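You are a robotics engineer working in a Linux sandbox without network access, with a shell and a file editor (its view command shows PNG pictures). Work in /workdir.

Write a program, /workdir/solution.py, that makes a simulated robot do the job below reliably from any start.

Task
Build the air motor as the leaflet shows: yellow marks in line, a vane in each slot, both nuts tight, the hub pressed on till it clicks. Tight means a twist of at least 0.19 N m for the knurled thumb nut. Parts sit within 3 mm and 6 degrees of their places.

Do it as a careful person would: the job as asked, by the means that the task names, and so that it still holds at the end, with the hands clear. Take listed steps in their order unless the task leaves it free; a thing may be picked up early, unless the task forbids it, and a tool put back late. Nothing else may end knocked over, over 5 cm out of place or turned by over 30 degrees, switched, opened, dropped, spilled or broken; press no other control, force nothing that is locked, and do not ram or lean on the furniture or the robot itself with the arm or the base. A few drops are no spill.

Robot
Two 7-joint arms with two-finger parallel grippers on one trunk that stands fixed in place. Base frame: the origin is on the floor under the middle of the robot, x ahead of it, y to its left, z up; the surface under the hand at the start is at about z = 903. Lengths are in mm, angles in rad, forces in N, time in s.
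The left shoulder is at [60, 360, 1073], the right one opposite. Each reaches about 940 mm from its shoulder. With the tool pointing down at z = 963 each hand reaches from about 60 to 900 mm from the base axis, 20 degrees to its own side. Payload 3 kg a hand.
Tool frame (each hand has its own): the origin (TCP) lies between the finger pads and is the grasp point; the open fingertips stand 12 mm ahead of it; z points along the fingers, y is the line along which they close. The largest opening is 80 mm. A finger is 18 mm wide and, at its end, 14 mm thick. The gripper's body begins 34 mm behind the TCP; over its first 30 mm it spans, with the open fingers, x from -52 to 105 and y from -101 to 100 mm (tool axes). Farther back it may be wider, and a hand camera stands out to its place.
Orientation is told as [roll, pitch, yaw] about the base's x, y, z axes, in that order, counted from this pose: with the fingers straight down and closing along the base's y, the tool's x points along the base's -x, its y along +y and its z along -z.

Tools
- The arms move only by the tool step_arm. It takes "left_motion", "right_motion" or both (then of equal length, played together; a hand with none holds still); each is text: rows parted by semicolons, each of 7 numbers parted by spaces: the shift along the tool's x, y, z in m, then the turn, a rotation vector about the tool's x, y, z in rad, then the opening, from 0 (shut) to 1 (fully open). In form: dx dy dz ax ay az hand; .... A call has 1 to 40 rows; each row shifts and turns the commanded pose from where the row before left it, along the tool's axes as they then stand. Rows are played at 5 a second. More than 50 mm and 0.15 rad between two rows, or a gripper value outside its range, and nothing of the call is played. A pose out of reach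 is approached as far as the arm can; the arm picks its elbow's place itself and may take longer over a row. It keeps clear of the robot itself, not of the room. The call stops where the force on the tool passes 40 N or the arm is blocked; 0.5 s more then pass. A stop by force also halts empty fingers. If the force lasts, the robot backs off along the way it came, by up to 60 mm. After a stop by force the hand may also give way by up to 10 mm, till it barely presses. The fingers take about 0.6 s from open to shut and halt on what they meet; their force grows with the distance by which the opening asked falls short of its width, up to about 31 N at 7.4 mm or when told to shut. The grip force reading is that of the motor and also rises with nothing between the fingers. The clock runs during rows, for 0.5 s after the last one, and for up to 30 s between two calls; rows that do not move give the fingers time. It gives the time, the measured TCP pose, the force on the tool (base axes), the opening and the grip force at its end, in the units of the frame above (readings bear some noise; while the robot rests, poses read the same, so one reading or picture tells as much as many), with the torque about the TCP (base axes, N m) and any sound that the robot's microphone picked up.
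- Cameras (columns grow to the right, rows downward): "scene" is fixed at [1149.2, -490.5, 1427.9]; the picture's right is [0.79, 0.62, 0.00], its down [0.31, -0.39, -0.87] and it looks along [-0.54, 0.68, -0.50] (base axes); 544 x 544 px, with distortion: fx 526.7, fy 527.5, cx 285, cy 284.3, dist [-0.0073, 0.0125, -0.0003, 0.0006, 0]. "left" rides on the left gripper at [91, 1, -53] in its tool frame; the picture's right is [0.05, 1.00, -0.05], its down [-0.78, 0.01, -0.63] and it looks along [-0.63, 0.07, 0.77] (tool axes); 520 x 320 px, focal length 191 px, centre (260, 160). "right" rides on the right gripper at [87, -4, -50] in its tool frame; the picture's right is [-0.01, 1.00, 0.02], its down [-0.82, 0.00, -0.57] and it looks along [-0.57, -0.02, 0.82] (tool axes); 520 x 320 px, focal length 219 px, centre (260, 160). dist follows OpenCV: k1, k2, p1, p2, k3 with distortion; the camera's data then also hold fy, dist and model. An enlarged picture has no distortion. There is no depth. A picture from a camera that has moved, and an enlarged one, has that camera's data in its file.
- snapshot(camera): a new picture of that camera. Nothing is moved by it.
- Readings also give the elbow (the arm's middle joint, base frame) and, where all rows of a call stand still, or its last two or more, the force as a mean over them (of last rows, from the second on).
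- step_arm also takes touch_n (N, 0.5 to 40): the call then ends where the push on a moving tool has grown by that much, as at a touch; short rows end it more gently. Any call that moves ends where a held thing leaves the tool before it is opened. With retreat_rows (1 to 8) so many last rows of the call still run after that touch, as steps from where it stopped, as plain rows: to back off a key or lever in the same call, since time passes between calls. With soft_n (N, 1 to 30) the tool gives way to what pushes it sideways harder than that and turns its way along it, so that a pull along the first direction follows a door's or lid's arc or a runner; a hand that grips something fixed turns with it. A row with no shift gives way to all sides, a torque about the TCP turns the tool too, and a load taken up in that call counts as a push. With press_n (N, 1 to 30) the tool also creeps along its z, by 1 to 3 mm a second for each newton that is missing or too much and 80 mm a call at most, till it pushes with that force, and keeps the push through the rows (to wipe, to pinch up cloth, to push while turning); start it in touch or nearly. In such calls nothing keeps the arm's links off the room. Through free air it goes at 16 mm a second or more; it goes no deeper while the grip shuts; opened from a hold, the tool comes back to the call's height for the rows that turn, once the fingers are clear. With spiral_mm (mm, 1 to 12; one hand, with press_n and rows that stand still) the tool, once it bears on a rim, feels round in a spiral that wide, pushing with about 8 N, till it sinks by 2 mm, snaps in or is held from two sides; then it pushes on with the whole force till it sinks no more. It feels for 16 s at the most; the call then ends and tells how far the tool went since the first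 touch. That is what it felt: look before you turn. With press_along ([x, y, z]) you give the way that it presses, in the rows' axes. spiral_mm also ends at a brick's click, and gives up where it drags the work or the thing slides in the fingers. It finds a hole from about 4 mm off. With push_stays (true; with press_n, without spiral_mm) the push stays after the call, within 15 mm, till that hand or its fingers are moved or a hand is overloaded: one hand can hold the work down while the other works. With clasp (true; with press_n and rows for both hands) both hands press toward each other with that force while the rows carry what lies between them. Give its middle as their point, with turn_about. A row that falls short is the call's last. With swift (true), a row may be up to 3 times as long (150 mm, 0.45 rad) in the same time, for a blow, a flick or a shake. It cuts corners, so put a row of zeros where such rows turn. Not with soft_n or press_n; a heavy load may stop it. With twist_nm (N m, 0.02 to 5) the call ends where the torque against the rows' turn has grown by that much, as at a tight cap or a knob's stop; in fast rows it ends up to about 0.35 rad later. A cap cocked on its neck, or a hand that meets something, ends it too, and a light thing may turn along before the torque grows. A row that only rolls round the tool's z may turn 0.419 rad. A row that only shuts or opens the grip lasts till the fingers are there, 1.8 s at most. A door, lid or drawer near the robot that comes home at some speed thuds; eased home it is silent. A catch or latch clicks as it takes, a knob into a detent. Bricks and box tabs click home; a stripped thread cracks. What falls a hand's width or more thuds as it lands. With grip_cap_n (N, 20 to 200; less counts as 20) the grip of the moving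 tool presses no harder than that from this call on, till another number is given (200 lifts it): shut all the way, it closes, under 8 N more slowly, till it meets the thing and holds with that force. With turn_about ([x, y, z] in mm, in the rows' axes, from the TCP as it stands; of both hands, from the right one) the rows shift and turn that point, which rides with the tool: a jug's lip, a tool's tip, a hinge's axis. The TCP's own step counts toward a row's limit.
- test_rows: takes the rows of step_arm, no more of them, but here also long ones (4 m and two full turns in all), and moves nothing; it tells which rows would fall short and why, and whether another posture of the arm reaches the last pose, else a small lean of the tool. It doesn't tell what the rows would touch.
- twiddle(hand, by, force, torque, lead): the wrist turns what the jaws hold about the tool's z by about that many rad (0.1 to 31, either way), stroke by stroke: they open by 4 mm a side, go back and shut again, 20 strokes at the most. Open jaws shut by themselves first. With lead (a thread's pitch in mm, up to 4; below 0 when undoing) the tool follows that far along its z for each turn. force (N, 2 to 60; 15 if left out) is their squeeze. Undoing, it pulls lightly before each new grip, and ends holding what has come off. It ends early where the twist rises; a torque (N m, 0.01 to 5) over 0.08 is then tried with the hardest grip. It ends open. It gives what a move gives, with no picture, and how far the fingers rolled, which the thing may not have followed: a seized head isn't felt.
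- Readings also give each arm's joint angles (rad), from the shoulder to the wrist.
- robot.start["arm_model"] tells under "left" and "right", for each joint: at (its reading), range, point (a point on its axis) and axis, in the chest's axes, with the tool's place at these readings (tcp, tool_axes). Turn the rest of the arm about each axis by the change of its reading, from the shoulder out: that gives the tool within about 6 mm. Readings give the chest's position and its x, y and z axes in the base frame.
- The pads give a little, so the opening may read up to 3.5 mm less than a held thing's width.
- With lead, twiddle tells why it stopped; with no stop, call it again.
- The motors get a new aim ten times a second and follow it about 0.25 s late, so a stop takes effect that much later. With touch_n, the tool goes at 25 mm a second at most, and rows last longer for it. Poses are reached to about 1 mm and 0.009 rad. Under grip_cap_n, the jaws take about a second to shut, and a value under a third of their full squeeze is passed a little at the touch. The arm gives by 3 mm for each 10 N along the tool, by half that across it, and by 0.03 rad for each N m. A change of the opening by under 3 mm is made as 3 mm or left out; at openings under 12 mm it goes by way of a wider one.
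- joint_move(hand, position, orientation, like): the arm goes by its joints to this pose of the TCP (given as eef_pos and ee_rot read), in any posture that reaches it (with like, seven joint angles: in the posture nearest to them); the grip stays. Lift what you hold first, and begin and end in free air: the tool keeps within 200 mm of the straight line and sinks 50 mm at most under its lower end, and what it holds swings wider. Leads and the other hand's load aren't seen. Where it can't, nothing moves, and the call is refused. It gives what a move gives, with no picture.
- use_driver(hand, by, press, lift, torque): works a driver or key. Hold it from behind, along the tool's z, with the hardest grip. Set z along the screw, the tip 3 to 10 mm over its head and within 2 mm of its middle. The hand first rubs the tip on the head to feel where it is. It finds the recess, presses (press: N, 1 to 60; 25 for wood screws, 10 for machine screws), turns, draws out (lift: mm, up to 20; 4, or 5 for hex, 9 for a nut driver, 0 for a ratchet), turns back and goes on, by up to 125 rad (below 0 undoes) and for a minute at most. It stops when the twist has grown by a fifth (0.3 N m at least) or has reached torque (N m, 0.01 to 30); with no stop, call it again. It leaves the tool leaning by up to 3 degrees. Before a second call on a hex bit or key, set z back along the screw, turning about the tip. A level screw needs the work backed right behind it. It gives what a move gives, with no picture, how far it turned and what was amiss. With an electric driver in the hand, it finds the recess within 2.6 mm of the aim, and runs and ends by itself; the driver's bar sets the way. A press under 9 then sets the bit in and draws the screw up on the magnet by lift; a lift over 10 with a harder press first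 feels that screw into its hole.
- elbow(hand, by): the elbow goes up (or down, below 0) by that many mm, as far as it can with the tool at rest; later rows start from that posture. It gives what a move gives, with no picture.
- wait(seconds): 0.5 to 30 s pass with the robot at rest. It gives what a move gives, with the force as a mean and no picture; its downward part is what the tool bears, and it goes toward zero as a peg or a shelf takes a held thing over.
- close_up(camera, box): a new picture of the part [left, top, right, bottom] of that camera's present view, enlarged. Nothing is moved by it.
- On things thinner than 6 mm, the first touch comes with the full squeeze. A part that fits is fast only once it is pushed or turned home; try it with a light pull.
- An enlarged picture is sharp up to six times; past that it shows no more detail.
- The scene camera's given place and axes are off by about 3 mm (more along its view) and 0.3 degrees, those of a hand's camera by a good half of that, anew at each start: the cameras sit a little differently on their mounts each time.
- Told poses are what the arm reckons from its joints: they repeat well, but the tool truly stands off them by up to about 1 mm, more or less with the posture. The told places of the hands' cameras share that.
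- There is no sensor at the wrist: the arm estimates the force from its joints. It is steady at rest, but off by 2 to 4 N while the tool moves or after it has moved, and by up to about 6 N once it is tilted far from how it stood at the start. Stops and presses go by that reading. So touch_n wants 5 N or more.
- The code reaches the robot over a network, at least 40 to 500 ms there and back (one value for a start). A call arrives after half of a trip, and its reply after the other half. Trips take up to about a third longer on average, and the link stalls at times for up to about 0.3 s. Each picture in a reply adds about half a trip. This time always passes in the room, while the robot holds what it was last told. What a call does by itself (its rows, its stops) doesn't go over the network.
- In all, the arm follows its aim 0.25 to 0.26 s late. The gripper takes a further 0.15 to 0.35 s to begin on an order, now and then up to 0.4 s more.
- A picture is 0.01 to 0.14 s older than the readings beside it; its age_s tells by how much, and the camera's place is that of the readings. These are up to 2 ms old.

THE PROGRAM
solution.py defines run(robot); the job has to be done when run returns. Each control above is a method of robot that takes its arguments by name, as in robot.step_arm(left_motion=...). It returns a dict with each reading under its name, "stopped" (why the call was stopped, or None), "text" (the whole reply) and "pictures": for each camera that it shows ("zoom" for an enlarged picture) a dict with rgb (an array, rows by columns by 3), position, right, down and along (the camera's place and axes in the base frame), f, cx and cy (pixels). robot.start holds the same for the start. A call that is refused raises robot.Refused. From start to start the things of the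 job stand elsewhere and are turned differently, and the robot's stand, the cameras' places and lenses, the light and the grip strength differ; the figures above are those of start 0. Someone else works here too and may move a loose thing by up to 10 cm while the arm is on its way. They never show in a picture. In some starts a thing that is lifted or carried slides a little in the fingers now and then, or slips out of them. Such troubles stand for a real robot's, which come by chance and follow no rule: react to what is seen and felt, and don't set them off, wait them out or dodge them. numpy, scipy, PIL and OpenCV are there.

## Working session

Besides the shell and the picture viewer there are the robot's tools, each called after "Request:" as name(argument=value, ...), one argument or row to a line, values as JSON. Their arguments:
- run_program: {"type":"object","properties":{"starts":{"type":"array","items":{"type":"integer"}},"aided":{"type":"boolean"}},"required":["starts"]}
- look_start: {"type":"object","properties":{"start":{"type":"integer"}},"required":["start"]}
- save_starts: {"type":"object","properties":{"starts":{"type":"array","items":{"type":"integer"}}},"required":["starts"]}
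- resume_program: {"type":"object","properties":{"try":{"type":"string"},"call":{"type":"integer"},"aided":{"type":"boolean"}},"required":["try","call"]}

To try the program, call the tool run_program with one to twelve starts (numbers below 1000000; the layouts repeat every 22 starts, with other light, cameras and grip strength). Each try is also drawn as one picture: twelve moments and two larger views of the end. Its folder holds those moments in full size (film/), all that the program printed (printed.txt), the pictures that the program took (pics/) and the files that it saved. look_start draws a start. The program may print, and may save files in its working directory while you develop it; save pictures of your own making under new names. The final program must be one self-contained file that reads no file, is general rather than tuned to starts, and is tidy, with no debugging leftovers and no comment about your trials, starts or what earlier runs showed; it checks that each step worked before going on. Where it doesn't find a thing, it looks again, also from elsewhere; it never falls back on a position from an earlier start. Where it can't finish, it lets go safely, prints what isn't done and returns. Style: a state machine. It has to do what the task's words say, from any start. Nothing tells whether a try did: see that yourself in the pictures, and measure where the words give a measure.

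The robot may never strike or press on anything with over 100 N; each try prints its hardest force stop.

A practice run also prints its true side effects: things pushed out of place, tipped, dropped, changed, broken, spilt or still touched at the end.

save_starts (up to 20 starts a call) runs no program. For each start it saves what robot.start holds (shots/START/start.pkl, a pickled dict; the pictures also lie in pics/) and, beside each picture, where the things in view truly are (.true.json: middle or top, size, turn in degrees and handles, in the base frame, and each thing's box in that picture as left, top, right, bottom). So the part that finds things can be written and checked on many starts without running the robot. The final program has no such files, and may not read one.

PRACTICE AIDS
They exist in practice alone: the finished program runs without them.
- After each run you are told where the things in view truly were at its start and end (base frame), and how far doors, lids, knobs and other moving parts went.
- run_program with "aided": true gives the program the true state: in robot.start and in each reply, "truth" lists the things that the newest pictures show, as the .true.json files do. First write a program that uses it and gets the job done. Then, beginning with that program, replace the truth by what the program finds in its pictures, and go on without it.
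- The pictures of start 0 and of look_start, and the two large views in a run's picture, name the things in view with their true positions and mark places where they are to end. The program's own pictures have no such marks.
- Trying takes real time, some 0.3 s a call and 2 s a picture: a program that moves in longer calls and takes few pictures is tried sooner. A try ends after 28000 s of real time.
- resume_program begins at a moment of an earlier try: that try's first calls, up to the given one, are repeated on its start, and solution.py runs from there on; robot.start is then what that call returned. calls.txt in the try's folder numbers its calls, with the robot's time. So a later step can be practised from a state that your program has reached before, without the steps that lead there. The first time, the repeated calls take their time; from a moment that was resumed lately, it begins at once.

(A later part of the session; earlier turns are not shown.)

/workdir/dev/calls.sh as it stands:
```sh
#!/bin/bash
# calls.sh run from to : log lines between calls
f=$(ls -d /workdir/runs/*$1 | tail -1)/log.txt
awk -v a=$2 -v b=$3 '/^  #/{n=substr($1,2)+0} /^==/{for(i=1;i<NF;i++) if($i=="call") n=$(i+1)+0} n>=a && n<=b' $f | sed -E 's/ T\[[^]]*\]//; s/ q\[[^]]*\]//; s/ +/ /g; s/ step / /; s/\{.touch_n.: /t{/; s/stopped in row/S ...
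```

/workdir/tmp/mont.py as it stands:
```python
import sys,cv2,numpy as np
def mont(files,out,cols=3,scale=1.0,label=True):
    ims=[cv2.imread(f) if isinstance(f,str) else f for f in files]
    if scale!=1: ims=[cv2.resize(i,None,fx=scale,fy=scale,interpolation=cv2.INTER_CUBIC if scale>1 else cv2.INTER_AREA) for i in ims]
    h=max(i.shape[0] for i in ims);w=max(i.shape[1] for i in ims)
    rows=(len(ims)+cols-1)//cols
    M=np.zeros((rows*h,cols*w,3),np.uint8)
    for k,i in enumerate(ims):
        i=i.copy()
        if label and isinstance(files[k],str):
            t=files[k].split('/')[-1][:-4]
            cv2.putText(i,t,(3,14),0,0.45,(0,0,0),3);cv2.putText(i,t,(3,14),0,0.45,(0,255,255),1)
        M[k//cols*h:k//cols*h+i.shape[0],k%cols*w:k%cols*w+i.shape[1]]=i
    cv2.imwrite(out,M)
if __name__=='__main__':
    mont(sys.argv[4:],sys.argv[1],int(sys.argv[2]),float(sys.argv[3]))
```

```bash
cd /workdir && dev/calls.sh 2249 108 175 150 | grep -v '^ #' | head -60
```

```text
== inspect (cylinder) call 108
 found cylinder 2s 0.81 [901. -57. 926.] t18
 fit025 INSPECT cylinder 0.81
== plan (cylinder) call 112
 plan 0.5s None
 plan 0.2s right cost 0.24 grip 0.00 at[ 0. -0. 38.94] z[-0. 0. -1.] pick 0.04 z[ 0. -0. -1.] x[-0.19 -0.98 0. ]
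 plan 0.2s right cost 7.08 grip 3.00 at[33.84 1.39 38.35] z[ 0. 0.79 -0.61] pick 1.82 z[ 0.54 0.15 -0.83] x[0.82 0.13 0.56]
 plan 0.2s right cost 8.07 grip 3.00 at[33.84 1.39 38.35] z[ 0. 0.79 -0.61] pick 1.82 z[ 0.54 0.15 -0.83] x[0.82 0.13 0.56]
 plan 0.1s right cost 9.18 grip 3.00 at[33.84 1.39 38.35] z[ 0. 0.79 -0.61] pick 1.82 z[ 0.54 0.15 -0.83] x[0.82 0.13 0.56]
== grasp (cylinder) call 112
 fit026 grasp ['cylinder'] sup 0.95 d[ 0.22 0.22 -0.03] r[-0.18 -0.09 0.18] at[900.78 -56.44 926.23] tilt 18.2
 left grasp -0.2
 fit027 measure_held ['cylinder'] sup 0.89 d[0.66 0.02 0.61] r[ 0.13 4.06 -0.98] at[900.37 -56.7 961.82] tilt 18.3
 fit028 measure_held ['cylinder'] sup 0.88 d[-0.1 0.43 1.14] r[-3.71 0.07 -1.09] at[900.39 -56.69 961.87] tilt 18.2
 fit029 measure_held ['cylinder'] sup 0.89 d[-0.28 -0.07 -0.21] r[ 0.49 0.5 -0.68] at[900.41 -56.58 961.44] tilt 17.8
== carry (cylinder) call 118
Setback in CARRY: the right arm was STOP 21 : the held thing left the tool; the commanded pose is now the measured one
== recover (cylinder) call 119
== survey (cylinder) call 121
 found cylinder 5s 0.21 [ 937. -258. 924.] t98 | 0.17 [ 928. -285. 952.] t95 | 0.13 [ 931. -226. 949.] t90
 found plate 2s 0.19 [ 688. -213. 920.] t10 | 0.19 [ 670. -299. 922.] t7 | 0.09 [ 691. -418. 920.] t9
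 found bearing 2s 0.44 [ 750. -156. 915.] t16 | 0.25 [ 678. -148. 918.] t6 | 0.20 [ 647. -289. 916.] t16 | 0.19 [ 655. -246. 917.] t10 | 0.19 [ 735. -
 found hub 4s 0.12 [ 932. -235. 908.] t90 | 0.11 [ 942. -219. 914.] t4 | 0.08 [ 915. -271. 910.] t90 | 0.08 [ 922. -247. 917.] t6 | 0.07 [ 921. -295. 
 found vane 1s 0.80 [ 652. -328. 929.] t1 | 0.58 [ 938. -207. 918.] t4 | 0.50 [ 634. -314. 930.] t2 | 0.27 [ 929. -255. 918.] t8 | 0.22 [ 651. -203. 9
 found nut 3s 0.50 [ 751. -156. 917.] t28 | 0.44 [ 640. -331. 918.] t87 | 0.33 [ 666. -205. 917.] t99 | 0.33 [ 656. -246. 916.] t81 | 0.28 [ 674. -145
== inspect (cylinder) call 139
 found cylinder 2s 0.85 [ 947. -261. 919.] t1
 fit030 INSPECT cylinder 0.85
== plan (cylinder) call 143
 plan 0.7s None
 plan 0.2s right cost 0.30 grip 0.00 at[ 0. -0. 38.94] z[-0. 0. -1.] pick 0.07 z[ 0. -0. -1.] x[-0.19 -0.98 0. ]
 plan 0.3s right cost 4.79 grip 2.50 at[34.42 1.42 32.27] z[ 0. 0.38 -0.92] pick 1.59 z[ 0.41 0.02 -0.91] x[ 0.88 -0.26 0.39]
 plan 0.2s right cost 4.85 grip 2.50 at[34.42 1.42 32.27] z[ 0. 0.38 -0.92] pick 1.59 z[ 0.41 0.02 -0.91] x[ 0.88 -0.26 0.39]
 plan 0.2s right cost 6.18 grip 2.50 at[34.42 1.42 32.27] z[ 0. 0.38 -0.92] pick 1.59 z[ 0.41 0.02 -0.91] x[ 0.88 -0.26 0.39]
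== grasp (cylinder) call 143
 fit031 grasp ['cylinder'] sup 0.86 d[ 0.04 -0.21 -0.05] r[-0.16 0.43 0.12] at[ 946.94 -261.16 918.51] tilt 0.5
 left grasp -0.5
 fit032 measure_held ['cylinder'] sup 0.89 d[-0.03 0.19 -0.22] r[-0.29 0.01 -0.06] at[ 944.53 -259.85 954.79] tilt 3.1
 fit033 measure_held ['cylinder'] sup 0.88 d[-1.17 0.2 -0.27] r[-0.34 -0. -0.13] at[ 944.56 -259.87 954.86] tilt 3.0
 fit034 measure_held ['cylinder'] sup 0.84 d[-0.44 0.8 1.79] r[-4.79 -0.13 -0.48] at[ 944.75 -259.92 955.43] tilt 2.3
 fit035 measure_held ['cylinder'] sup 0.85 d[-1.7 -0.51 -2.57] r[ 3.87 0.16 -0.09] at[ 944.5 -259.77 954.52] tilt 3.4
== carry (cylinder) call 149
 fit036 measure_held ['cylinder'] sup 0.91 d[ 0.23 -0.09 -0.17] r[-0.03 0.1 -0.01] at[ 652.06 -442.88 948.83] tilt 0.1
 fit037 measure_held ['cylinder'] sup 0.91 d[ 0.23 -0.09 -0.17] r[-0.03 0.1 -0.01] at[ 652.06 -442.88 948.83] tilt 0.1
== set_down (cylinder) call 151
 left lay_down 1.0
== inspect (cylinder) call 154
 found cylinder 2s 0.84 [ 653. -444. 930.] t0
 fit038 INSPECT cylinder 0.84
== plan (cylinder) call 158
 plan 0.2s right cost 0.22 grip 0.00 at[ 0. -0. 38.94] z[-0. 0. -1.] pick 0.03 z[ 0. 0. -1.] x[-0.71 -0.71 -0. ]
== grasp (cylinder) call 158
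 fit039 grasp ['cylinder'] sup 0.90 d[-0.01 0.14 0.21] r[-0.07 -0.16 0.14] at[ 652.62 -443.85 929.88] tilt 0.3
 left grasp 0.4
 fit040 measure_held ['cylinder'] sup 0.77 d[ 0.25 0.02 -0.02] r[-0.01 0.1 -0.03] at[ 652.48 -443.71 963.91] tilt 0.2
 fit041 measure_held ['cylinder'] sup 0.77 d[ 0.68 -0.01 0.4 ] r[-0.04 0.04 0.16] at[ 652.48 -443.72 963.93] tilt 0.2
 fit042 measure_held ['cylinder'] sup 0.77 d[ 0.25 0.02 -0.02] r[-0.01 0.1 -0.03] at[ 652.48 -443.71 963.91] tilt 0.2
== carry (cylinder) call 164
 fit043 measure_held ['cylinder'] sup 0.87 d[0.05 0.09 0.05] r[ 0.16 -0.06 -0.13] at[ 754.94 -287.09 1037.11] tilt 0.3
 fit044 measure_held ['cylinder'] sup 0.87 d[0.05 0.09 0.05] r[ 0.16 -0.06 -0.13] at[ 754.94 -287.09 1037.11] tilt 0.3
```

```bash
cd /workdir && R=runs/029_start2249; python3 tmp/mont.py tmp/a.png 1 0.8 $R/fits/030.jpg $R/fits/038.jpg; grep -n "CHECK cyl" -B4 $R/log.txt | cut -c1-120;  grep -n "CHECK cyl" -B2 runs/029_start2246/log.txt | cut -c1-120
```

```text
213-  #172 394s step r 14r  p[ 754.7 -210.3 1081.9] F[0.9 0.2 1. ] T[ 0.07  0.07 -0.1 ] w80.1 g0 q[ 0.55  1.28 -2.25] 
214-  #174 400s step r 22r  p[ 792.3 -353.1 1082.2] F[ 0.5  0.2 -0.1] T[ 0.03  0.12 -0.24] w80.1 g0 q[0.09 1.14 0.03] 
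215-  fit046 sight_motor ['base'] sup 0.67 d[ 0.08 -0.35 -0.16] r[-0.   -0.   -0.11] at[ 754.7  -287.33  957.39] tilt 0.
216-  fit047 check ['cylinder'] sup 0.71 d[0.16 0.31 0.59] r[-0.97  0.08  0.14] at[ 754.87 -287.02  960.21] tilt 1.0
217:CHECK cylinder sup 0.71 paint 0.61 [0.19 0.63 0.59] tilt 1.0
186-  fit043 sight_motor ['base'] sup 0.77 d[-0.17  0.67 -0.12] r[-0.    0.    0.27] at[714.19 -14.33 962.97] tilt 0.0
187-  fit044 check ['cylinder'] sup 0.84 d[-0.1  -0.23  0.28] r[-0.22  0.48 -0.04] at[714.09 -14.55 965.46] tilt 0.5
188:CHECK cylinder sup 0.84 paint 0.33 [ 0.06 -0.15  0.28] tilt 0.5
--
193-  fit045 sight_motor ['base'] sup 0.58 d[-0.16  0.11 -0.16] r[-0.    0.    0.04] at[714.03 -14.22 962.81] tilt 0.0
194-  fit046 check ['cylinder'] sup 0.74 d[-0.04 -0.05 -0.35] r[-0.53  0.69  0.01] at[714.   -14.26 965.67] tilt 0.9
195:CHECK cylinder sup 0.74 paint 0.35 [0.19 0.13 0.65] tilt 0.9
```

View /workdir/tmp/a.png

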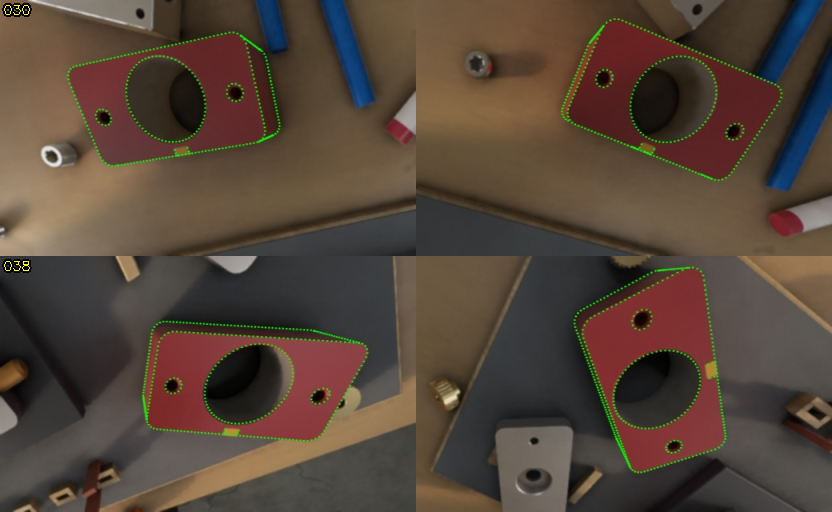

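```bash
cd /workdir && R=runs/029_start2249; python3 tmp/mont.py tmp/a.png 1 0.8 $R/fits/047.jpg runs/029_start2246/fits/044.jpg; ls $R; cat $R/printed.txt | head
```

```text
calls.txt
ck
film
film.png
fits
log.txt
pics
printed.txt
solution.py
views.pkl
todo 5 calls 403 cpu 267 MB 265
```

View /workdir/tmp/a.png

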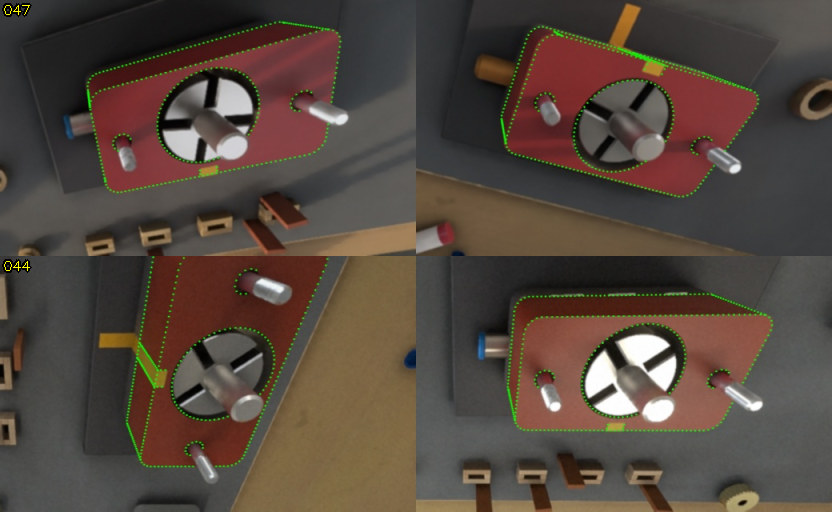

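```bash
cd /workdir && dev/calls.sh 2249 322 345 200; grep -h "plan [0-9]" runs/029_start2249/log.txt | tail -8 | cut -c1-170
```

```text
== inspect (end plate) call 322
 #323 765s r 11r p[ 805. -426.8 1024.6] F[1. 1. 1.5] w80.1 g0 
 #325 770s r 19r p[ 771.2 -554.7 1025.1] F[1. 0.7 0.4] w80.1 g0 
 found plate 1s 0.81 [ 751. -480. 921.] t5
 fit106 INSPECT plate 0.81
== plan (end plate) call 326
 plan 0.2s right cost 0.14 grip 0.00 at[-0. 0. 13.13] z[ 0. 0. -1.] pick 0.09 z[-0.02 -0.09 -1. ] x[-0.94 -0.33 0.05]
== grasp (end plate) call 326
 #327 776s r 11r p[ 751. -478.9 962.7] F[1.1 0.6 0.8] w70.0 g0 
 fit107 grasp ['plate'] sup 0.94 d[0.27 0.34 0.37] r[-0.11 -0.1 0.05] at[ 751.46 -479.63 921.5 ] tilt 5.2
 #329 780s r 14r t{8.0} p[ 752. -479.2 933.8] F[0.1 0.2 0.6] w70.0 g0 STOP 14 : touch
 #330 781s r 4r t{8.0} p[ 751.8 -479.2 934. ] F[-0.3 0.7 2.2] w70.0 g0 STOP 4 : touch
 left grasp 5.6
Setback in GRASP: the fingers met something else or missed the part
== recover (end plate) call 330
 #331 783s r 6r p[ 751.3 -479.3 969.2] F[ 1. 0.8 -1.2] w70.0 g0 
== inspect (end plate) call 331
 #332 786s r 7r p[ 789. -545.6 1024.6] F[0.7 0.7 0.6] w80.1 g0 
 #334 791s r 19r p[ 789.8 -413.5 1024.7] F[ 1. -1.4 0. ] w80.1 g0 
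 found plate 1s 0.86 [ 751. -480. 921.] t5
 fit108 INSPECT plate 0.86
== plan (end plate) call 335
 plan 0.7s right cost 6.66 grip 0.00 at[-0. 0. 13.13] z[ 0. 0. -1.] pick 6.61 z[-0.02 -0.09 -1. ] x[-0.94 -0.34 0.05]
 plan 0.2s right cost 0.08 grip 0.00 at[-0. 0. 13.13] z[ 0. 0. -1.] pick 0.04 z[ 0. -0. -1.] x[-0.19 -0.98 0. ]
 plan 1.5s right cost 6.70 grip 0.00 at[-0. 0. 13.13] z[ 0. 0. -1.] pick 6.61 z[-0.02 -0.09 -1. ] x[-0.94 -0.34 0.05]
 plan 1.6s right cost 8.32 grip 0.00 at[-0.78 0. 13.08] z[ 0.13 0. -0.99] pick 6.64 z[ 0.1 -0.04 -0.99] x[-0.94 -0.34 -0.08]
 plan 1.2s right cost 12.93 grip 0.35 at[-11.41 0. 15.63] z[ 0. 0. -1.] pick 6.62 z[-0.02 -0.09 -1. ] x[-0.94 -0.34 0.05]
== grasp (end plate) call 335
 #336 803s r 17r p[ 751.9 -479.4 963.1] F[0. 1.5 1.1] w70.0 g0 
 fit109 grasp ['plate'] sup 0.94 d[0.01 0.05 0.38] r[-0.04 -0.23 0. ] at[ 751.3 -480.03 921.64] tilt 5.2
 #338 807s r 14r t{8.0} p[ 752. -479.8 933.9] F[0. 0.8 2.4] w70.0 g0 STOP 14 : touch
 #339 809s r 4r t{8.0} p[ 751.9 -479.4 933.8] F[ 1. -0.6 2.4] w70.0 g0 STOP 4 : touch
 left grasp 5.2
Setback in GRASP: the fingers met something else or missed the part
== recover (end plate) call 339
 #340 811s r 6r p[ 752.3 -479.3 968.6] F[-0.1 1. 0.5] w70.0 g0 
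== inspect (end plate) call 340
 #341 814s r 7r p[ 789.4 -545.9 1024.5] F[-0.2 0. 1.3] w80.1 g0 
 #343 819s r 19r p[ 789.6 -414.3 1024.6] F[ 0.8 0.3 -0.2] w80.1 g0 
 found plate 1s 0.87 [ 751. -480. 921.] t5
 fit110 INSPECT plate 0.87
== plan (end plate) call 344
 plan 0.5s right cost 6.66 grip 0.00 at[-0. 0. 13.13] z[ 0. 0. -1.] pick 6.62 z[-0.02 -0.09 -1. ] x[-0.94 -0.34 0.05]
 plan 0.2s right cost 0.09 grip 0.00 at[-0. 0. 13.13] z[ 0. 0. -1.] pick 0.04 z[ 0. -0. -1.] x[-0.19 -0.98 0. ]
 plan 1.7s right cost 6.71 grip 0.00 at[-0. 0. 13.13] z[ 0. 0. -1.] pick 6.62 z[-0.02 -0.09 -1. ] x[-0.94 -0.34 0.05]
 plan 1.6s right cost 8.32 grip 0.00 at[-0.78 0. 13.08] z[ 0.13 0. -0.99] pick 6.64 z[ 0.1 -0.05 -0.99] x[-0.94 -0.34 -0.08]
 plan 1.2s right cost 12.93 grip 0.35 at[-11.41 0. 15.63] z[ 0. 0. -1.] pick 6.62 z[-0.02 -0.09 -1. ] x[-0.94 -0.34 0.05]
== grasp (end plate) call 344
 #345 832s r 17r p[ 751.2 -479.5 963.1] F[1.3 0.9 1.7] w70.0 g0 
 fit111 grasp ['plate'] sup 0.93 d[0.2 0.02 0.29] r[-0.03 -0.23 -0.02] at[ 751.28 -479.85 921.56] tilt 5.3
  plan 1.5s right cost 6.70 grip 0.00 at[-0.    0.   13.13] z[ 0.  0. -1.] pick 6.61 z[-0.02 -0.09 -1.  ] x[-0.94 -0.33  0.05]
  plan 1.2s right cost 8.32 grip 0.00 at[-0.78  0.   13.08] z[ 0.13  0.   -0.99] pick 6.64 z[ 0.1  -0.04 -0.99] x[-0.94 -0.34 -0.08]
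  plan 0.7s right cost 12.93 grip 0.35 at[-11.41   0.    15.63] z[ 0.  0. -1.] pick 6.62 z[-0.02 -0.09 -1.  ] x[-0.94 -0.33  0.05]
  plan 0.8s right cost 6.66 grip 0.00 at[-0.    0.   13.13] z[ 0.  0. -1.] pick 6.62 z[-0.02 -0.09 -1.  ] x[-0.94 -0.33  0.05]
  plan 0.1s right cost 0.09 grip 0.00 at[-0.    0.   13.13] z[ 0.  0. -1.] pick 0.04 z[ 0. -0. -1.] x[-0.19 -0.98  0.  ]
  plan 1.1s right cost 6.71 grip 0.00 at[-0.    0.   13.13] z[ 0.  0. -1.] pick 6.62 z[-0.02 -0.09 -1.  ] x[-0.94 -0.33  0.05]
  plan 1.1s right cost 8.32 grip 0.00 at[-0.78  0.   13.08] z[ 0.13  0.   -0.99] pick 6.64 z[ 0.1  -0.04 -0.99] x[-0.94 -0.34 -0.08]
  plan 0.7s right cost 12.93 grip 0.35 at[-11.41   0.    15.63] z[ 0.  0. -1.] pick 6.62 z[-0.02 -0.09 -1.  ] x[-0.94 -0.33  0.05]
```

```bash
cd /workdir && cat src/f_plan.py
```

```text
# ---------------------------------------------------------------- planning


@dataclass
class Hold:
    """A way to take a part."""
    side: np.ndarray  # the turn that brings the closing line onto the part's y
    width: float
    points: list  # where the pads may meet the part, the better places first
    depths: tuple  # how far down the pads that may be, the better ones first
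    play: float  # by how much one pad may sit higher on the part, and the other lower
    cost: float = 0.0
    widest_lean: float = np.pi
    skews: tuple = (0, 15, 30, 45)  # by how many degrees the hand may be turned off the hold as it closes


AS_IT_IS, CROSSWISE, BACKWARD = turn(), turn(z=np.pi / 2), turn(z=np.pi)
ENDWISE = turn(x=np.pi / 2), turn(x=-np.pi / 2)
HOLDS = {
    "bearing": [Hold(AS_IT_IS, 27.8, [(0, 0, 5.9)], (9.2, 10.0), 2.0),
                Hold(AS_IT_IS, 27.8, [(2.5, 0, 6.5), (-2.5, 0, 6.5)], (10.0,), 1.0, 0.4)],
    "rotor": [Hold(AS_IT_IS, 12.0, [(0, 0, 63), (0, 0, 69)], (3.0,), 2.0),
              Hold(AS_IT_IS, 39.8, [(0, 0, z) for z in (29, 38, 21, 14)], (4.0, 7.0, 10.0), 4.5, 2.0)],
    "cylinder": [hold for half in (AS_IT_IS, BACKWARD) for hold in (
        Hold(half, 56.0, [(0, 0, 35.7)], (5.0, 8.0), 2.0),
        Hold(half, 56.0, [(0, 0, 31)], (4.0,), 6.0, 0.5),
        Hold(half, 56.0, [(0, 0, 20)], (8.0,), 8.0, 2.0),
        Hold(half @ ENDWISE[0], 39.7, [(0, 10, 20), (0, -10, 20)], (8.0,), 6.0, 2.0),
        Hold(half @ CROSSWISE, 32.0, [(36.2, 2.3, 32), (-36.2, 2.3, 32)], (2.0,), 4.5, 2.5, np.radians(31), (0,)),
        Hold(half @ CROSSWISE, 33.0, [(35.6, 2.3, 39.7), (-35.6, 2.3, 39.7)], (1.0,), 4.5, 3.0, np.radians(55), (0,)))],
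    "vane": [Hold(AS_IT_IS, 3.9, [(3.5, 0, 35), (-3.5, 0, 35)], (7.0, 9.0), 1.0, skews=(0, 15)),
             Hold(CROSSWISE, 12.3, [(0, y, 32) for y in (0, 4, -4)], (7.0, 10.5), 2.0, 2.0, skews=(0,)),
             Hold(AS_IT_IS, 3.9, [(0, 0, 19.3)], (8.0,), 1.0, 3.0),
             Hold(CROSSWISE, 12.3, [(0, y, 19.3) for y in (0, 2, -2)], (10.5,), 2.0, 3.0),
             Hold(ENDWISE[0], 38.6, [(0, y, 19.3) for y in (0, 2, -2)], (8.0, 10.5), 2.0, 3.0, skews=(0, 15, 30))],
    "plate": [Hold(AS_IT_IS, 56.0, [(x, 0, 7.5) for x in (0, 12, -12)], (6.0, 8.5), 4.0)],
    "nut": [Hold(AS_IT_IS, 23.2, [(0, 0, 10.5)], (4.0, 6.5, 8.5), 3.5),
            Hold(AS_IT_IS, 23.2, [(0, 0, 14.5), (4, 0, 11), (-4, 0, 11), (0, 0, 6.5)], (6.5, 9.5), 3.5, 1.0),
            *(Hold(CROSSWISE @ side, 15.7, [(0, 0, 7.8)], (7.0, 10.5), 2.0, 2.0, 0) for side in ENDWISE)],
    "hub": [Hold(AS_IT_IS, 21.9, [(0, 0, z) for z in (15, 20, 8)], (4.0, 6.5, 8.5, 10.0), 4.5),
            *(Hold(CROSSWISE @ side, 29.75, [(0, y, 14.9) for y in (0, 4, -4)], (4.0, 7.0, 10.0), 6.0, 2.0, 0) for side in ENDWISE)],
}
ROUND = ("bearing", "rotor", "nut", "hub")
LEANS = np.radians(np.arange(-180, 180, 7.5))
ROLLS = np.radians([0, 4, -4, 8, -8, 12, -12, 16, -16, 22, -22])
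STEEPEST_LEAN, STEEPEST_ROLL = np.radians(76), np.radians(25)
HOVER, ALOFT = 35.0, 1290.0


@dataclass
class Grip:
    """The tool's pose in the part's frame."""
    pose: np.ndarray
    width: float
    depth: float
    steepest_roll: float
    skew: float
    opening: int
    cost: float

    @property
    def release(self):
        return max(round(self.width) + 7, 13)


@dataclass
class Goals:
    """Poses in which a part may be let go, their costs, and the height from which it is lowered to them."""
    poses: np.ndarray
    costs: np.ndarray
    rise: float
    on_motor: bool = False
    steepest: float = STEEPEST_LEAN


@dataclass
class Reach:
    """One way for an arm to take up a pose."""
    cost: float
    index: int = 0
    pose: np.ndarray = None
    joints: np.ndarray = None


@dataclass
class Plan:
    cost: float
    arm: Arm
    grip: Grip
    pick: Reach
    likeness: np.ndarray  # the turn of the part about its own axis for which grip and goals are given
    goals: Goals
    offers: int = 0


@lru_cache(maxsize=None)
def grips_of(kind, shape, size):
    grips = []
    for hold in HOLDS[kind]:
        width, leans = hold.width * size, LEANS[np.abs(LEANS) <= hold.widest_lean]
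        for (i, point), (k, depth), lean in itertools.product(enumerate(hold.points), enumerate(hold.depths), leans):
            pose = shift(*np.array(point) * size) @ hold.side @ turn(y=lean) @ DOWN @ shift(z=-depth)
            skin = carry(inverse(pose), shape.skin)
            behind = skin[skin[:, 2] < -30]
            if not len(behind) or all(block.distance(behind).min() > 3 for block in PALM.blocks):
                for skew in np.radians(hold.skews):
                    span = min(1.1 * (width + 22 * np.sin(skew)) / np.cos(skew), 2 * shape.reach)
                    if span < WIDEST - 7:
                        grips.append(Grip(pose, width, depth, 2 * hold.play / hold.width, skew, min(round(span) + 11, WIDEST),
                                          hold.cost + 0.15 * ((i + 1) // 2) + 0.2 * k + 12 * skew))
    return grips


def likenesses(kind, pose):
    """The poses that a hand cannot tell from this one."""
    if kind in ROUND and np.sin(tilt_of(pose)) > 0.1:
        pose = pose @ turn(z=yaw_of(pose[2, :3]))
    return pose @ spins(36 if kind in ROUND else 1 if kind == "cylinder" else 2)


def slant_cost(poses, steepest=STEEPEST_LEAN):
    lean = np.pi - tilt_of(poses)
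    fair = (lean < steepest) & (np.abs(poses[..., 2, 1]) < np.sin(STEEPEST_ROLL))
    return np.where(fair, 0.5 * lean + 2 * lean ** 2, np.inf)


class Site:
    """Rates poses of the tool near one place by their clearance and by how easily an arm reaches them."""

    # What it costs when a part of the hand has less than this room to the side and below; whether clutter counts.
    CLEARANCES = [("wrist", 10, 2, np.inf, True), ("palm", 2, 0.5, np.inf, True), ("fingers", 0.9, -1.5, np.inf, False),
                  ("fingers", 4, -25, np.inf, True), ("fingers", 0.9, -SMUDGE, 5.0, True), ("fingers", 2.5, -SMUDGE, 1.5, True),
                  ("wrist", 16, 8, 4.0, True), ("palm", 4, 2, 4.0, True), ("fingers", 0.9, 0, 4.0, False),
                  ("fingers", 2, 0, 0.6, False), ("fingers", 4.5, 0, 0.3, False),
                  ("palm", 8, 5, 0.4, True), ("palm", 16, 10, 0.15, True), ("wrist", 35, 20, 0.3, True)]
    SPANS = {"fingers": 130, "palm": 260, "wrist": 400}
    FOREARM = np.array(list(itertools.product((-45, 0, 45), (0,), np.linspace(0, 0.6, 5))))

    def __init__(self, bench, centre, without=None):
        self.tests = [(part, Relief(bench, centre, self.SPANS[part], side, without, cluttered), below, cost)
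                      for part, side, below, cost, cluttered in self.CLEARANCES]
        self.for_forearm = Relief(bench, centre, 600, 45.0, without)

    def crowding(self, poses, opening, steepest=STEEPEST_LEAN):
        costs = slant_cost(poses, steepest)
        shapes = {"fingers": fingers(opening), "palm": PALM, "wrist": WRIST}
        for part, relief, below, cost in self.tests:
            free = np.isfinite(costs)
            costs[free] += np.where(relief.headroom(poses[free], shapes[part].skin) < below, cost, 0)
        return costs

    def rate(self, arm, poses, costs, rise):
        """The costs with the arm's effort added, to reach each pose and rise mm higher; and its postures up there."""
        wrists = poses[:, :3, 3] - 210 * poses[:, :3, 2]
        costs = np.where(np.linalg.norm(wrists - arm.chain.shoulder, axis=1) < 815, costs, np.inf)
        chosen = np.argsort(costs)[:min(np.isfinite(costs).sum(), 150)]
        efforts, postures = np.full(len(poses), np.inf), np.zeros((len(poses), 7))
        if len(chosen):
            joints, reached = arm.chain.postures(np.vstack([raised(poses[chosen], rise), poses[chosen]]))
            headroom = self.for_forearm.headroom(arm.chain.forearms(joints), self.FOREARM)
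            reached &= headroom > 48
            effort = arm.chain.strain(joints) + 0.02 * np.abs(joints - arm.joints).sum(1) + 0.4 * np.maximum(65 - headroom, 0)
            efforts[chosen], postures[chosen] = np.where(reached, effort, np.inf).reshape(2, -1).max(0), joints[:len(chosen)]
        return costs + efforts, postures

    def best_reach(self, arm, poses, costs, rise):
        costs, postures = self.rate(arm, poses, costs, rise)
        best = costs.argmin()
        return Reach(costs[best], best, poses[best], postures[best])


class Planner:
    """Finds an arm and a grip to take one thing somewhere."""

    def __init__(self, bench, arms, thing):
        self.bench, self.arms, self.thing = bench, arms, thing
        self.grips, self.site = grips_of(thing.kind, thing.shape, bench.size), Site(bench, thing.middle, thing)
        self.likenesses, self.picks = likenesses(thing.kind, thing.pose), {}
        self.approaches = [self.rolled(grip) for grip in self.grips]

    def rolled(self, grip):
        """The tool's poses for a grip, also those in which it is rolled a little off it, and what that costs."""
        rolls, skews = ROLLS[np.abs(ROLLS) <= grip.steepest_roll], {grip.skew, -grip.skew}
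        pads = self.likenesses[:, None, None] @ grip.pose @ shift(z=grip.depth)
        poses = np.array([[turn(z=skew)] for skew in skews]) @ pads @ [turn(x=roll) for roll in rolls]
        poses[..., 3] = pads[..., 3]
        return poses.reshape(-1, 4, 4) @ shift(z=-grip.depth), np.tile(5 * np.abs(rolls), len(pads) * len(skews))

    def pick(self, index):
        """Each arm's best reach to take the thing with one of the grips."""
        if index not in self.picks:
            poses, costs = self.approaches[index]
            costs = costs + self.site.crowding(poses, self.grips[index].opening)
            self.picks[index] = [self.site.best_reach(arm, poses, costs, HOVER) for arm in self.arms]
        return self.picks[index]

    def plan(self, goals):
        """The best plan that takes the thing to one of the goals, or None."""
        places = goals.poses @ np.array([grip.pose for grip in self.grips])[:, None]
        bounds = (slant_cost(places, goals.steepest) + goals.costs).min(1)
        bounds += [grip.cost + (slant_cost(poses) + costs).min() for grip, (poses, costs) in zip(self.grips, self.approaches)]
        site, best, limit = Site(self.bench, goals.poses[0, :3, 3], self.thing), None, np.inf
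        for index in np.argsort(bounds):
            if bounds[index] >= limit:
                break
            grip = self.grips[index]
            for arm, pick in zip(self.arms, self.pick(index)):
                if np.isinf(pick.cost):
                    continue
                costs = site.crowding(places[index], grip.release, goals.steepest) + goals.costs
                cost = grip.cost + pick.cost + site.best_reach(arm, places[index], costs, goals.rise).cost
                if cost < (best.cost if best else np.inf):
                    likeness = self.likenesses[pick.index * len(self.likenesses) // len(self.approaches[index][0])]
                    best = Plan(cost, arm, grip, pick, inverse(self.thing.pose) @ likeness, goals)
                    limit = min(cost, bounds[index] + 1)
        return best

    def plan_or_relay(self, goals, reluctance):
        """As plan; but where that is awkward or impossible, a plan that first sets the thing down in a better way."""
        bench, arms, thing, direct = self.bench, self.arms, self.thing, self.plan(goals)
        if direct and direct.cost < reluctance + 2:
            return direct
        sequel = Planner(bench, arms, Thing(thing.kind, thing.shape, raised(goals.poses[0], 10))).plan(goals)
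        for attitude in attitudes_of(thing.kind, tilt_of(thing.pose)):
            relays = [self.plan(places) for places in resting_places(bench, arms, thing, attitude, sequel)]
            if any(relays):
                relay = min(filter(None, relays), key=lambda plan: plan.cost)
                rest = sequel.cost - sequel.pick.cost if sequel else np.inf
                return direct if direct and direct.cost < relay.cost + reluctance + rest else relay
        return direct


def free_spots(bench, arms, thing):
    """Places on the board with room round them and in easy reach, the best first."""
    spots = carry(bench.at(*BOARD_CENTRE), lattice((*BOARD_HALF * bench.size, 0), 6))
    taken = np.vstack([bench.clutter, *(other.skin for other in bench.things if other is not thing)])
    room = np.minimum(cKDTree(taken[:, :2]).query(spots[:, :2])[0], -bench.beyond_board(spots))
    stretch = np.min([np.linalg.norm((spots - arm.chain.shoulder)[:, :2], axis=1) for arm in arms], axis=0)
    merits = np.minimum(room, thing.shape.reach + 20) * np.clip((850 - stretch) / 250, 0, 1)
    return spots[peaks(spots, merits, 60, 3)]


def resting_places(bench, arms, thing, attitude, sequel=None):
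    """The goals at which a thing can be set down on the board in a given attitude, and be taken again.

    A lying thing is taken again to right it, an upright one as the sequel plans.
    """
    axes = {"nut": [(0, 1)], "hub": [(0, 1)], "cylinder": [(0, 1), (1, 0)], "plate": [(0, 1)], "bearing": [(0, 1)]}
    tips = [np.zeros(2), *(np.radians(tip) * np.array(axis) for axis in axes.get(thing.kind, ()) for tip in (10, -10, 20, -20))]
    turns = [(spin @ attitude @ half @ turn(*tip), thing.shape.reach / 6 * length(tip))
             for spin in spins(24) for half in spins(1 + (thing.kind in ROUND and attitude[2, 2] < 0.9)) for tip in tips]
    retakes = np.array([turn(z=yaw_of(pose[:3, 2])) @ turn(y=tilt_of(attitude) / 2) @ DOWN for pose, _ in turns])
    for spot in free_spots(bench, arms, thing):
        poses = np.array([resting(thing.shape, pose, spot) for pose, _ in turns])
        costs = np.array([cost for _, cost in turns])
        costs[Relief(bench, spot, 130, 4.0, thing).headroom(poses, thing.shape.skin) < -1] = np.inf
        if abs(attitude[2, 2]) < 0.8:
            site, tools = Site(bench, spot, thing), shift(*spot + 18 * UP) @ retakes
            costs = np.min([site.rate(arm, tools, costs + site.crowding(tools, 40), HOVER)[0] for arm in arms], axis=0)
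        elif sequel:
            site, tools = Site(bench, spot, thing), poses[::len(tips)] @ sequel.grip.pose
            efforts = site.rate(sequel.arm, tools, site.crowding(tools, sequel.grip.opening), HOVER)[0].clip(0, 4)
            costs += efforts.min() if thing.kind in ROUND else efforts.repeat(len(tips))
        yield Goals(poses, costs, 20)


def plan_delivery(bench, arm, thing, held, opening, goals):
    """The best reach that brings a thing, held as it is, to one of the goals or a little above, and its rise."""
    site, ways = Site(bench, goals.poses[0, :3, 3], thing), []
    for extra in (0, 2, 5, 10):
        tools = raised(goals.poses, extra) @ inverse(held)
        costs = site.crowding(tools, opening, goals.steepest + 0.1) + goals.costs + 0.3 * extra
        ways.append((site.best_reach(arm, tools, costs, goals.rise - extra), goals.rise - extra))
    return min(ways, key=lambda way: way[0].cost)


def sweep(arm, goal, joints):
    """The poses and postures that the arm passes as its joints go evenly to those of a goal."""
    count = int(max(np.abs(joints - arm.joints).max() / 0.12, length((goal - arm.pose)[:3, 3]) / 28)) + 2
    shares = np.linspace(0, 1, count)
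    postures = arm.joints + shares[:, None] * (joints - arm.joints)
    path = arm.chain.forward(postures)[0]
    slips = np.array([np.r_[(true - told)[:3, 3], turn_between(told, true)]
                      for told, true in ((path[0], arm.aim), (path[-1], goal))])
    slips = np.c_[1 - shares, shares] @ slips
    return np.array([shift(*slip[:3]) @ turned(pose, slip[3:]) for pose, slip in zip(path, slips)]), postures


def travel(bench, arm, goal, joints, load=None):
    """Take the tool to a pose, along the sweep of the joints but over low things and round tall ones."""
    plain, postures = sweep(arm, goal, joints)
    bulk = np.vstack([fingers(round(arm.width)).skin[::3], fingers(round(arm.opening)).skin[::3], PALM.skin, WRIST.skin])
    if load:
        bulk = np.vstack([bulk, carry(inverse(arm.pose), load.skin)])
    parts, whole = (Relief(bench, bench.base.middle, 900, 20.0, load, cluttered) for cluttered in (False, True))
    lengthwise = bench.base.pose[:3, 0]
    inward = np.clip((bench.base.middle - plain[:, :3, 3]) @ lengthwise / 150, -1, 1)[:, None] * lengthwise
    routes = []
    for sidesteps in itertools.product((0, 40, 80, 120), repeat=2):
        path = plain.copy()
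        path[:, :3, 3] += np.linspace(*sidesteps, len(path))[:, None] * inward
        legs = [[placed(plain[k], point) for point in np.linspace(plain[k, :3, 3], path[k, :3, 3], 4)] for k in (0, -1)]
        room = whole.headroom(path, bulk)
        room[[0, -1]] = np.minimum(room[[0, -1]], [parts.headroom(np.array(leg), bulk).min() for leg in legs])
        heights = path[:, 2, 3] + np.maximum(14 - room, 0)
        heights = np.max([heights, np.r_[heights[1:], 0], np.r_[0, heights[:-1]]], axis=0)
        path[:, 2, 3] = np.minimum(np.maximum.accumulate(heights), np.maximum.accumulate(heights[::-1])[::-1])
        climbs = (path - plain)[:, 2, 3]
        routes.append((climbs.max() + climbs[0] + climbs[-1] + 0.7 * sum(sidesteps), path))
    path = min(routes, key=lambda route: route[0])[1]
    for _ in range(12):
        postures, reached = arm.chain.solve(path, postures, rounds=12)
        if reached.all():
            break
        path[~reached, :2, 3] += 6 * unit(arm.chain.shoulder[:2] - path[~reached, :2, 3])
    corners = [raised(plain[k], (path[k] - plain[k])[2, 3]) for k in (0, -1)]
    out, back = ([corner] if gap(corner, path[k]) > 30 else [] for corner, k in zip(corners, (0, -1)))
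    arm.go(*out, *path, *back, goal)


def plan_look(bench, arms, at_hand, thing, point, distance, earlier):
    """An arm and a reach that have a point of a thing in plain sight, from another side than the earlier views."""
    turns = np.vstack([spins(24) @ DOWN @ turn(y=pitch) for pitch in np.radians([0, 15, -15, 30, -30, 45, -45])])
    sights = np.array([stretch * np.array([aside, -0.25, 1]) for stretch in (1, 1.5, 2.2) for aside in (0, -0.5, 0.5)])
    site, ways = Site(bench, point), []
    for arm in arms:
        poses = np.vstack([shift(*point) @ turns @ shift(*-sight) for sight in carry(arm.mount, distance * sights)])
        eyes = (poses @ arm.mount)[:, :3, 3]
        rays = unit(eyes - point)
        costs = site.crowding(raised(poses, -30), WIDEST) + 2 * (sights[:, 2] - 1).repeat(len(turns))
        costs += 0.3 * (arm is not at_hand) + 3 * np.abs(rays[:, 2] - 0.86)
        for view in earlier:
            costs += 8 * np.maximum(rays @ unit(view.eye - point) - 0.72, 0)
        for (shape, pose), margin in itertools.product(bench.others(thing), (2, 7)):
            costs += 0.4 * shape.hides(carry(inverse(pose), eyes), carry(inverse(pose), point + 1.5 * margin * UP), margin)
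        ways.append((arm, site.best_reach(arm, poses, costs, 0)))
    return min(ways, key=lambda way: way[1].cost)
```

```bash
cd /workdir && R=runs/029_start2249; python3 tmp/mont.py tmp/a.png 1 0.9 $R/fits/106.jpg $R/fits/108.jpg $R/fits/107.jpg
```

```text
(no output)
```

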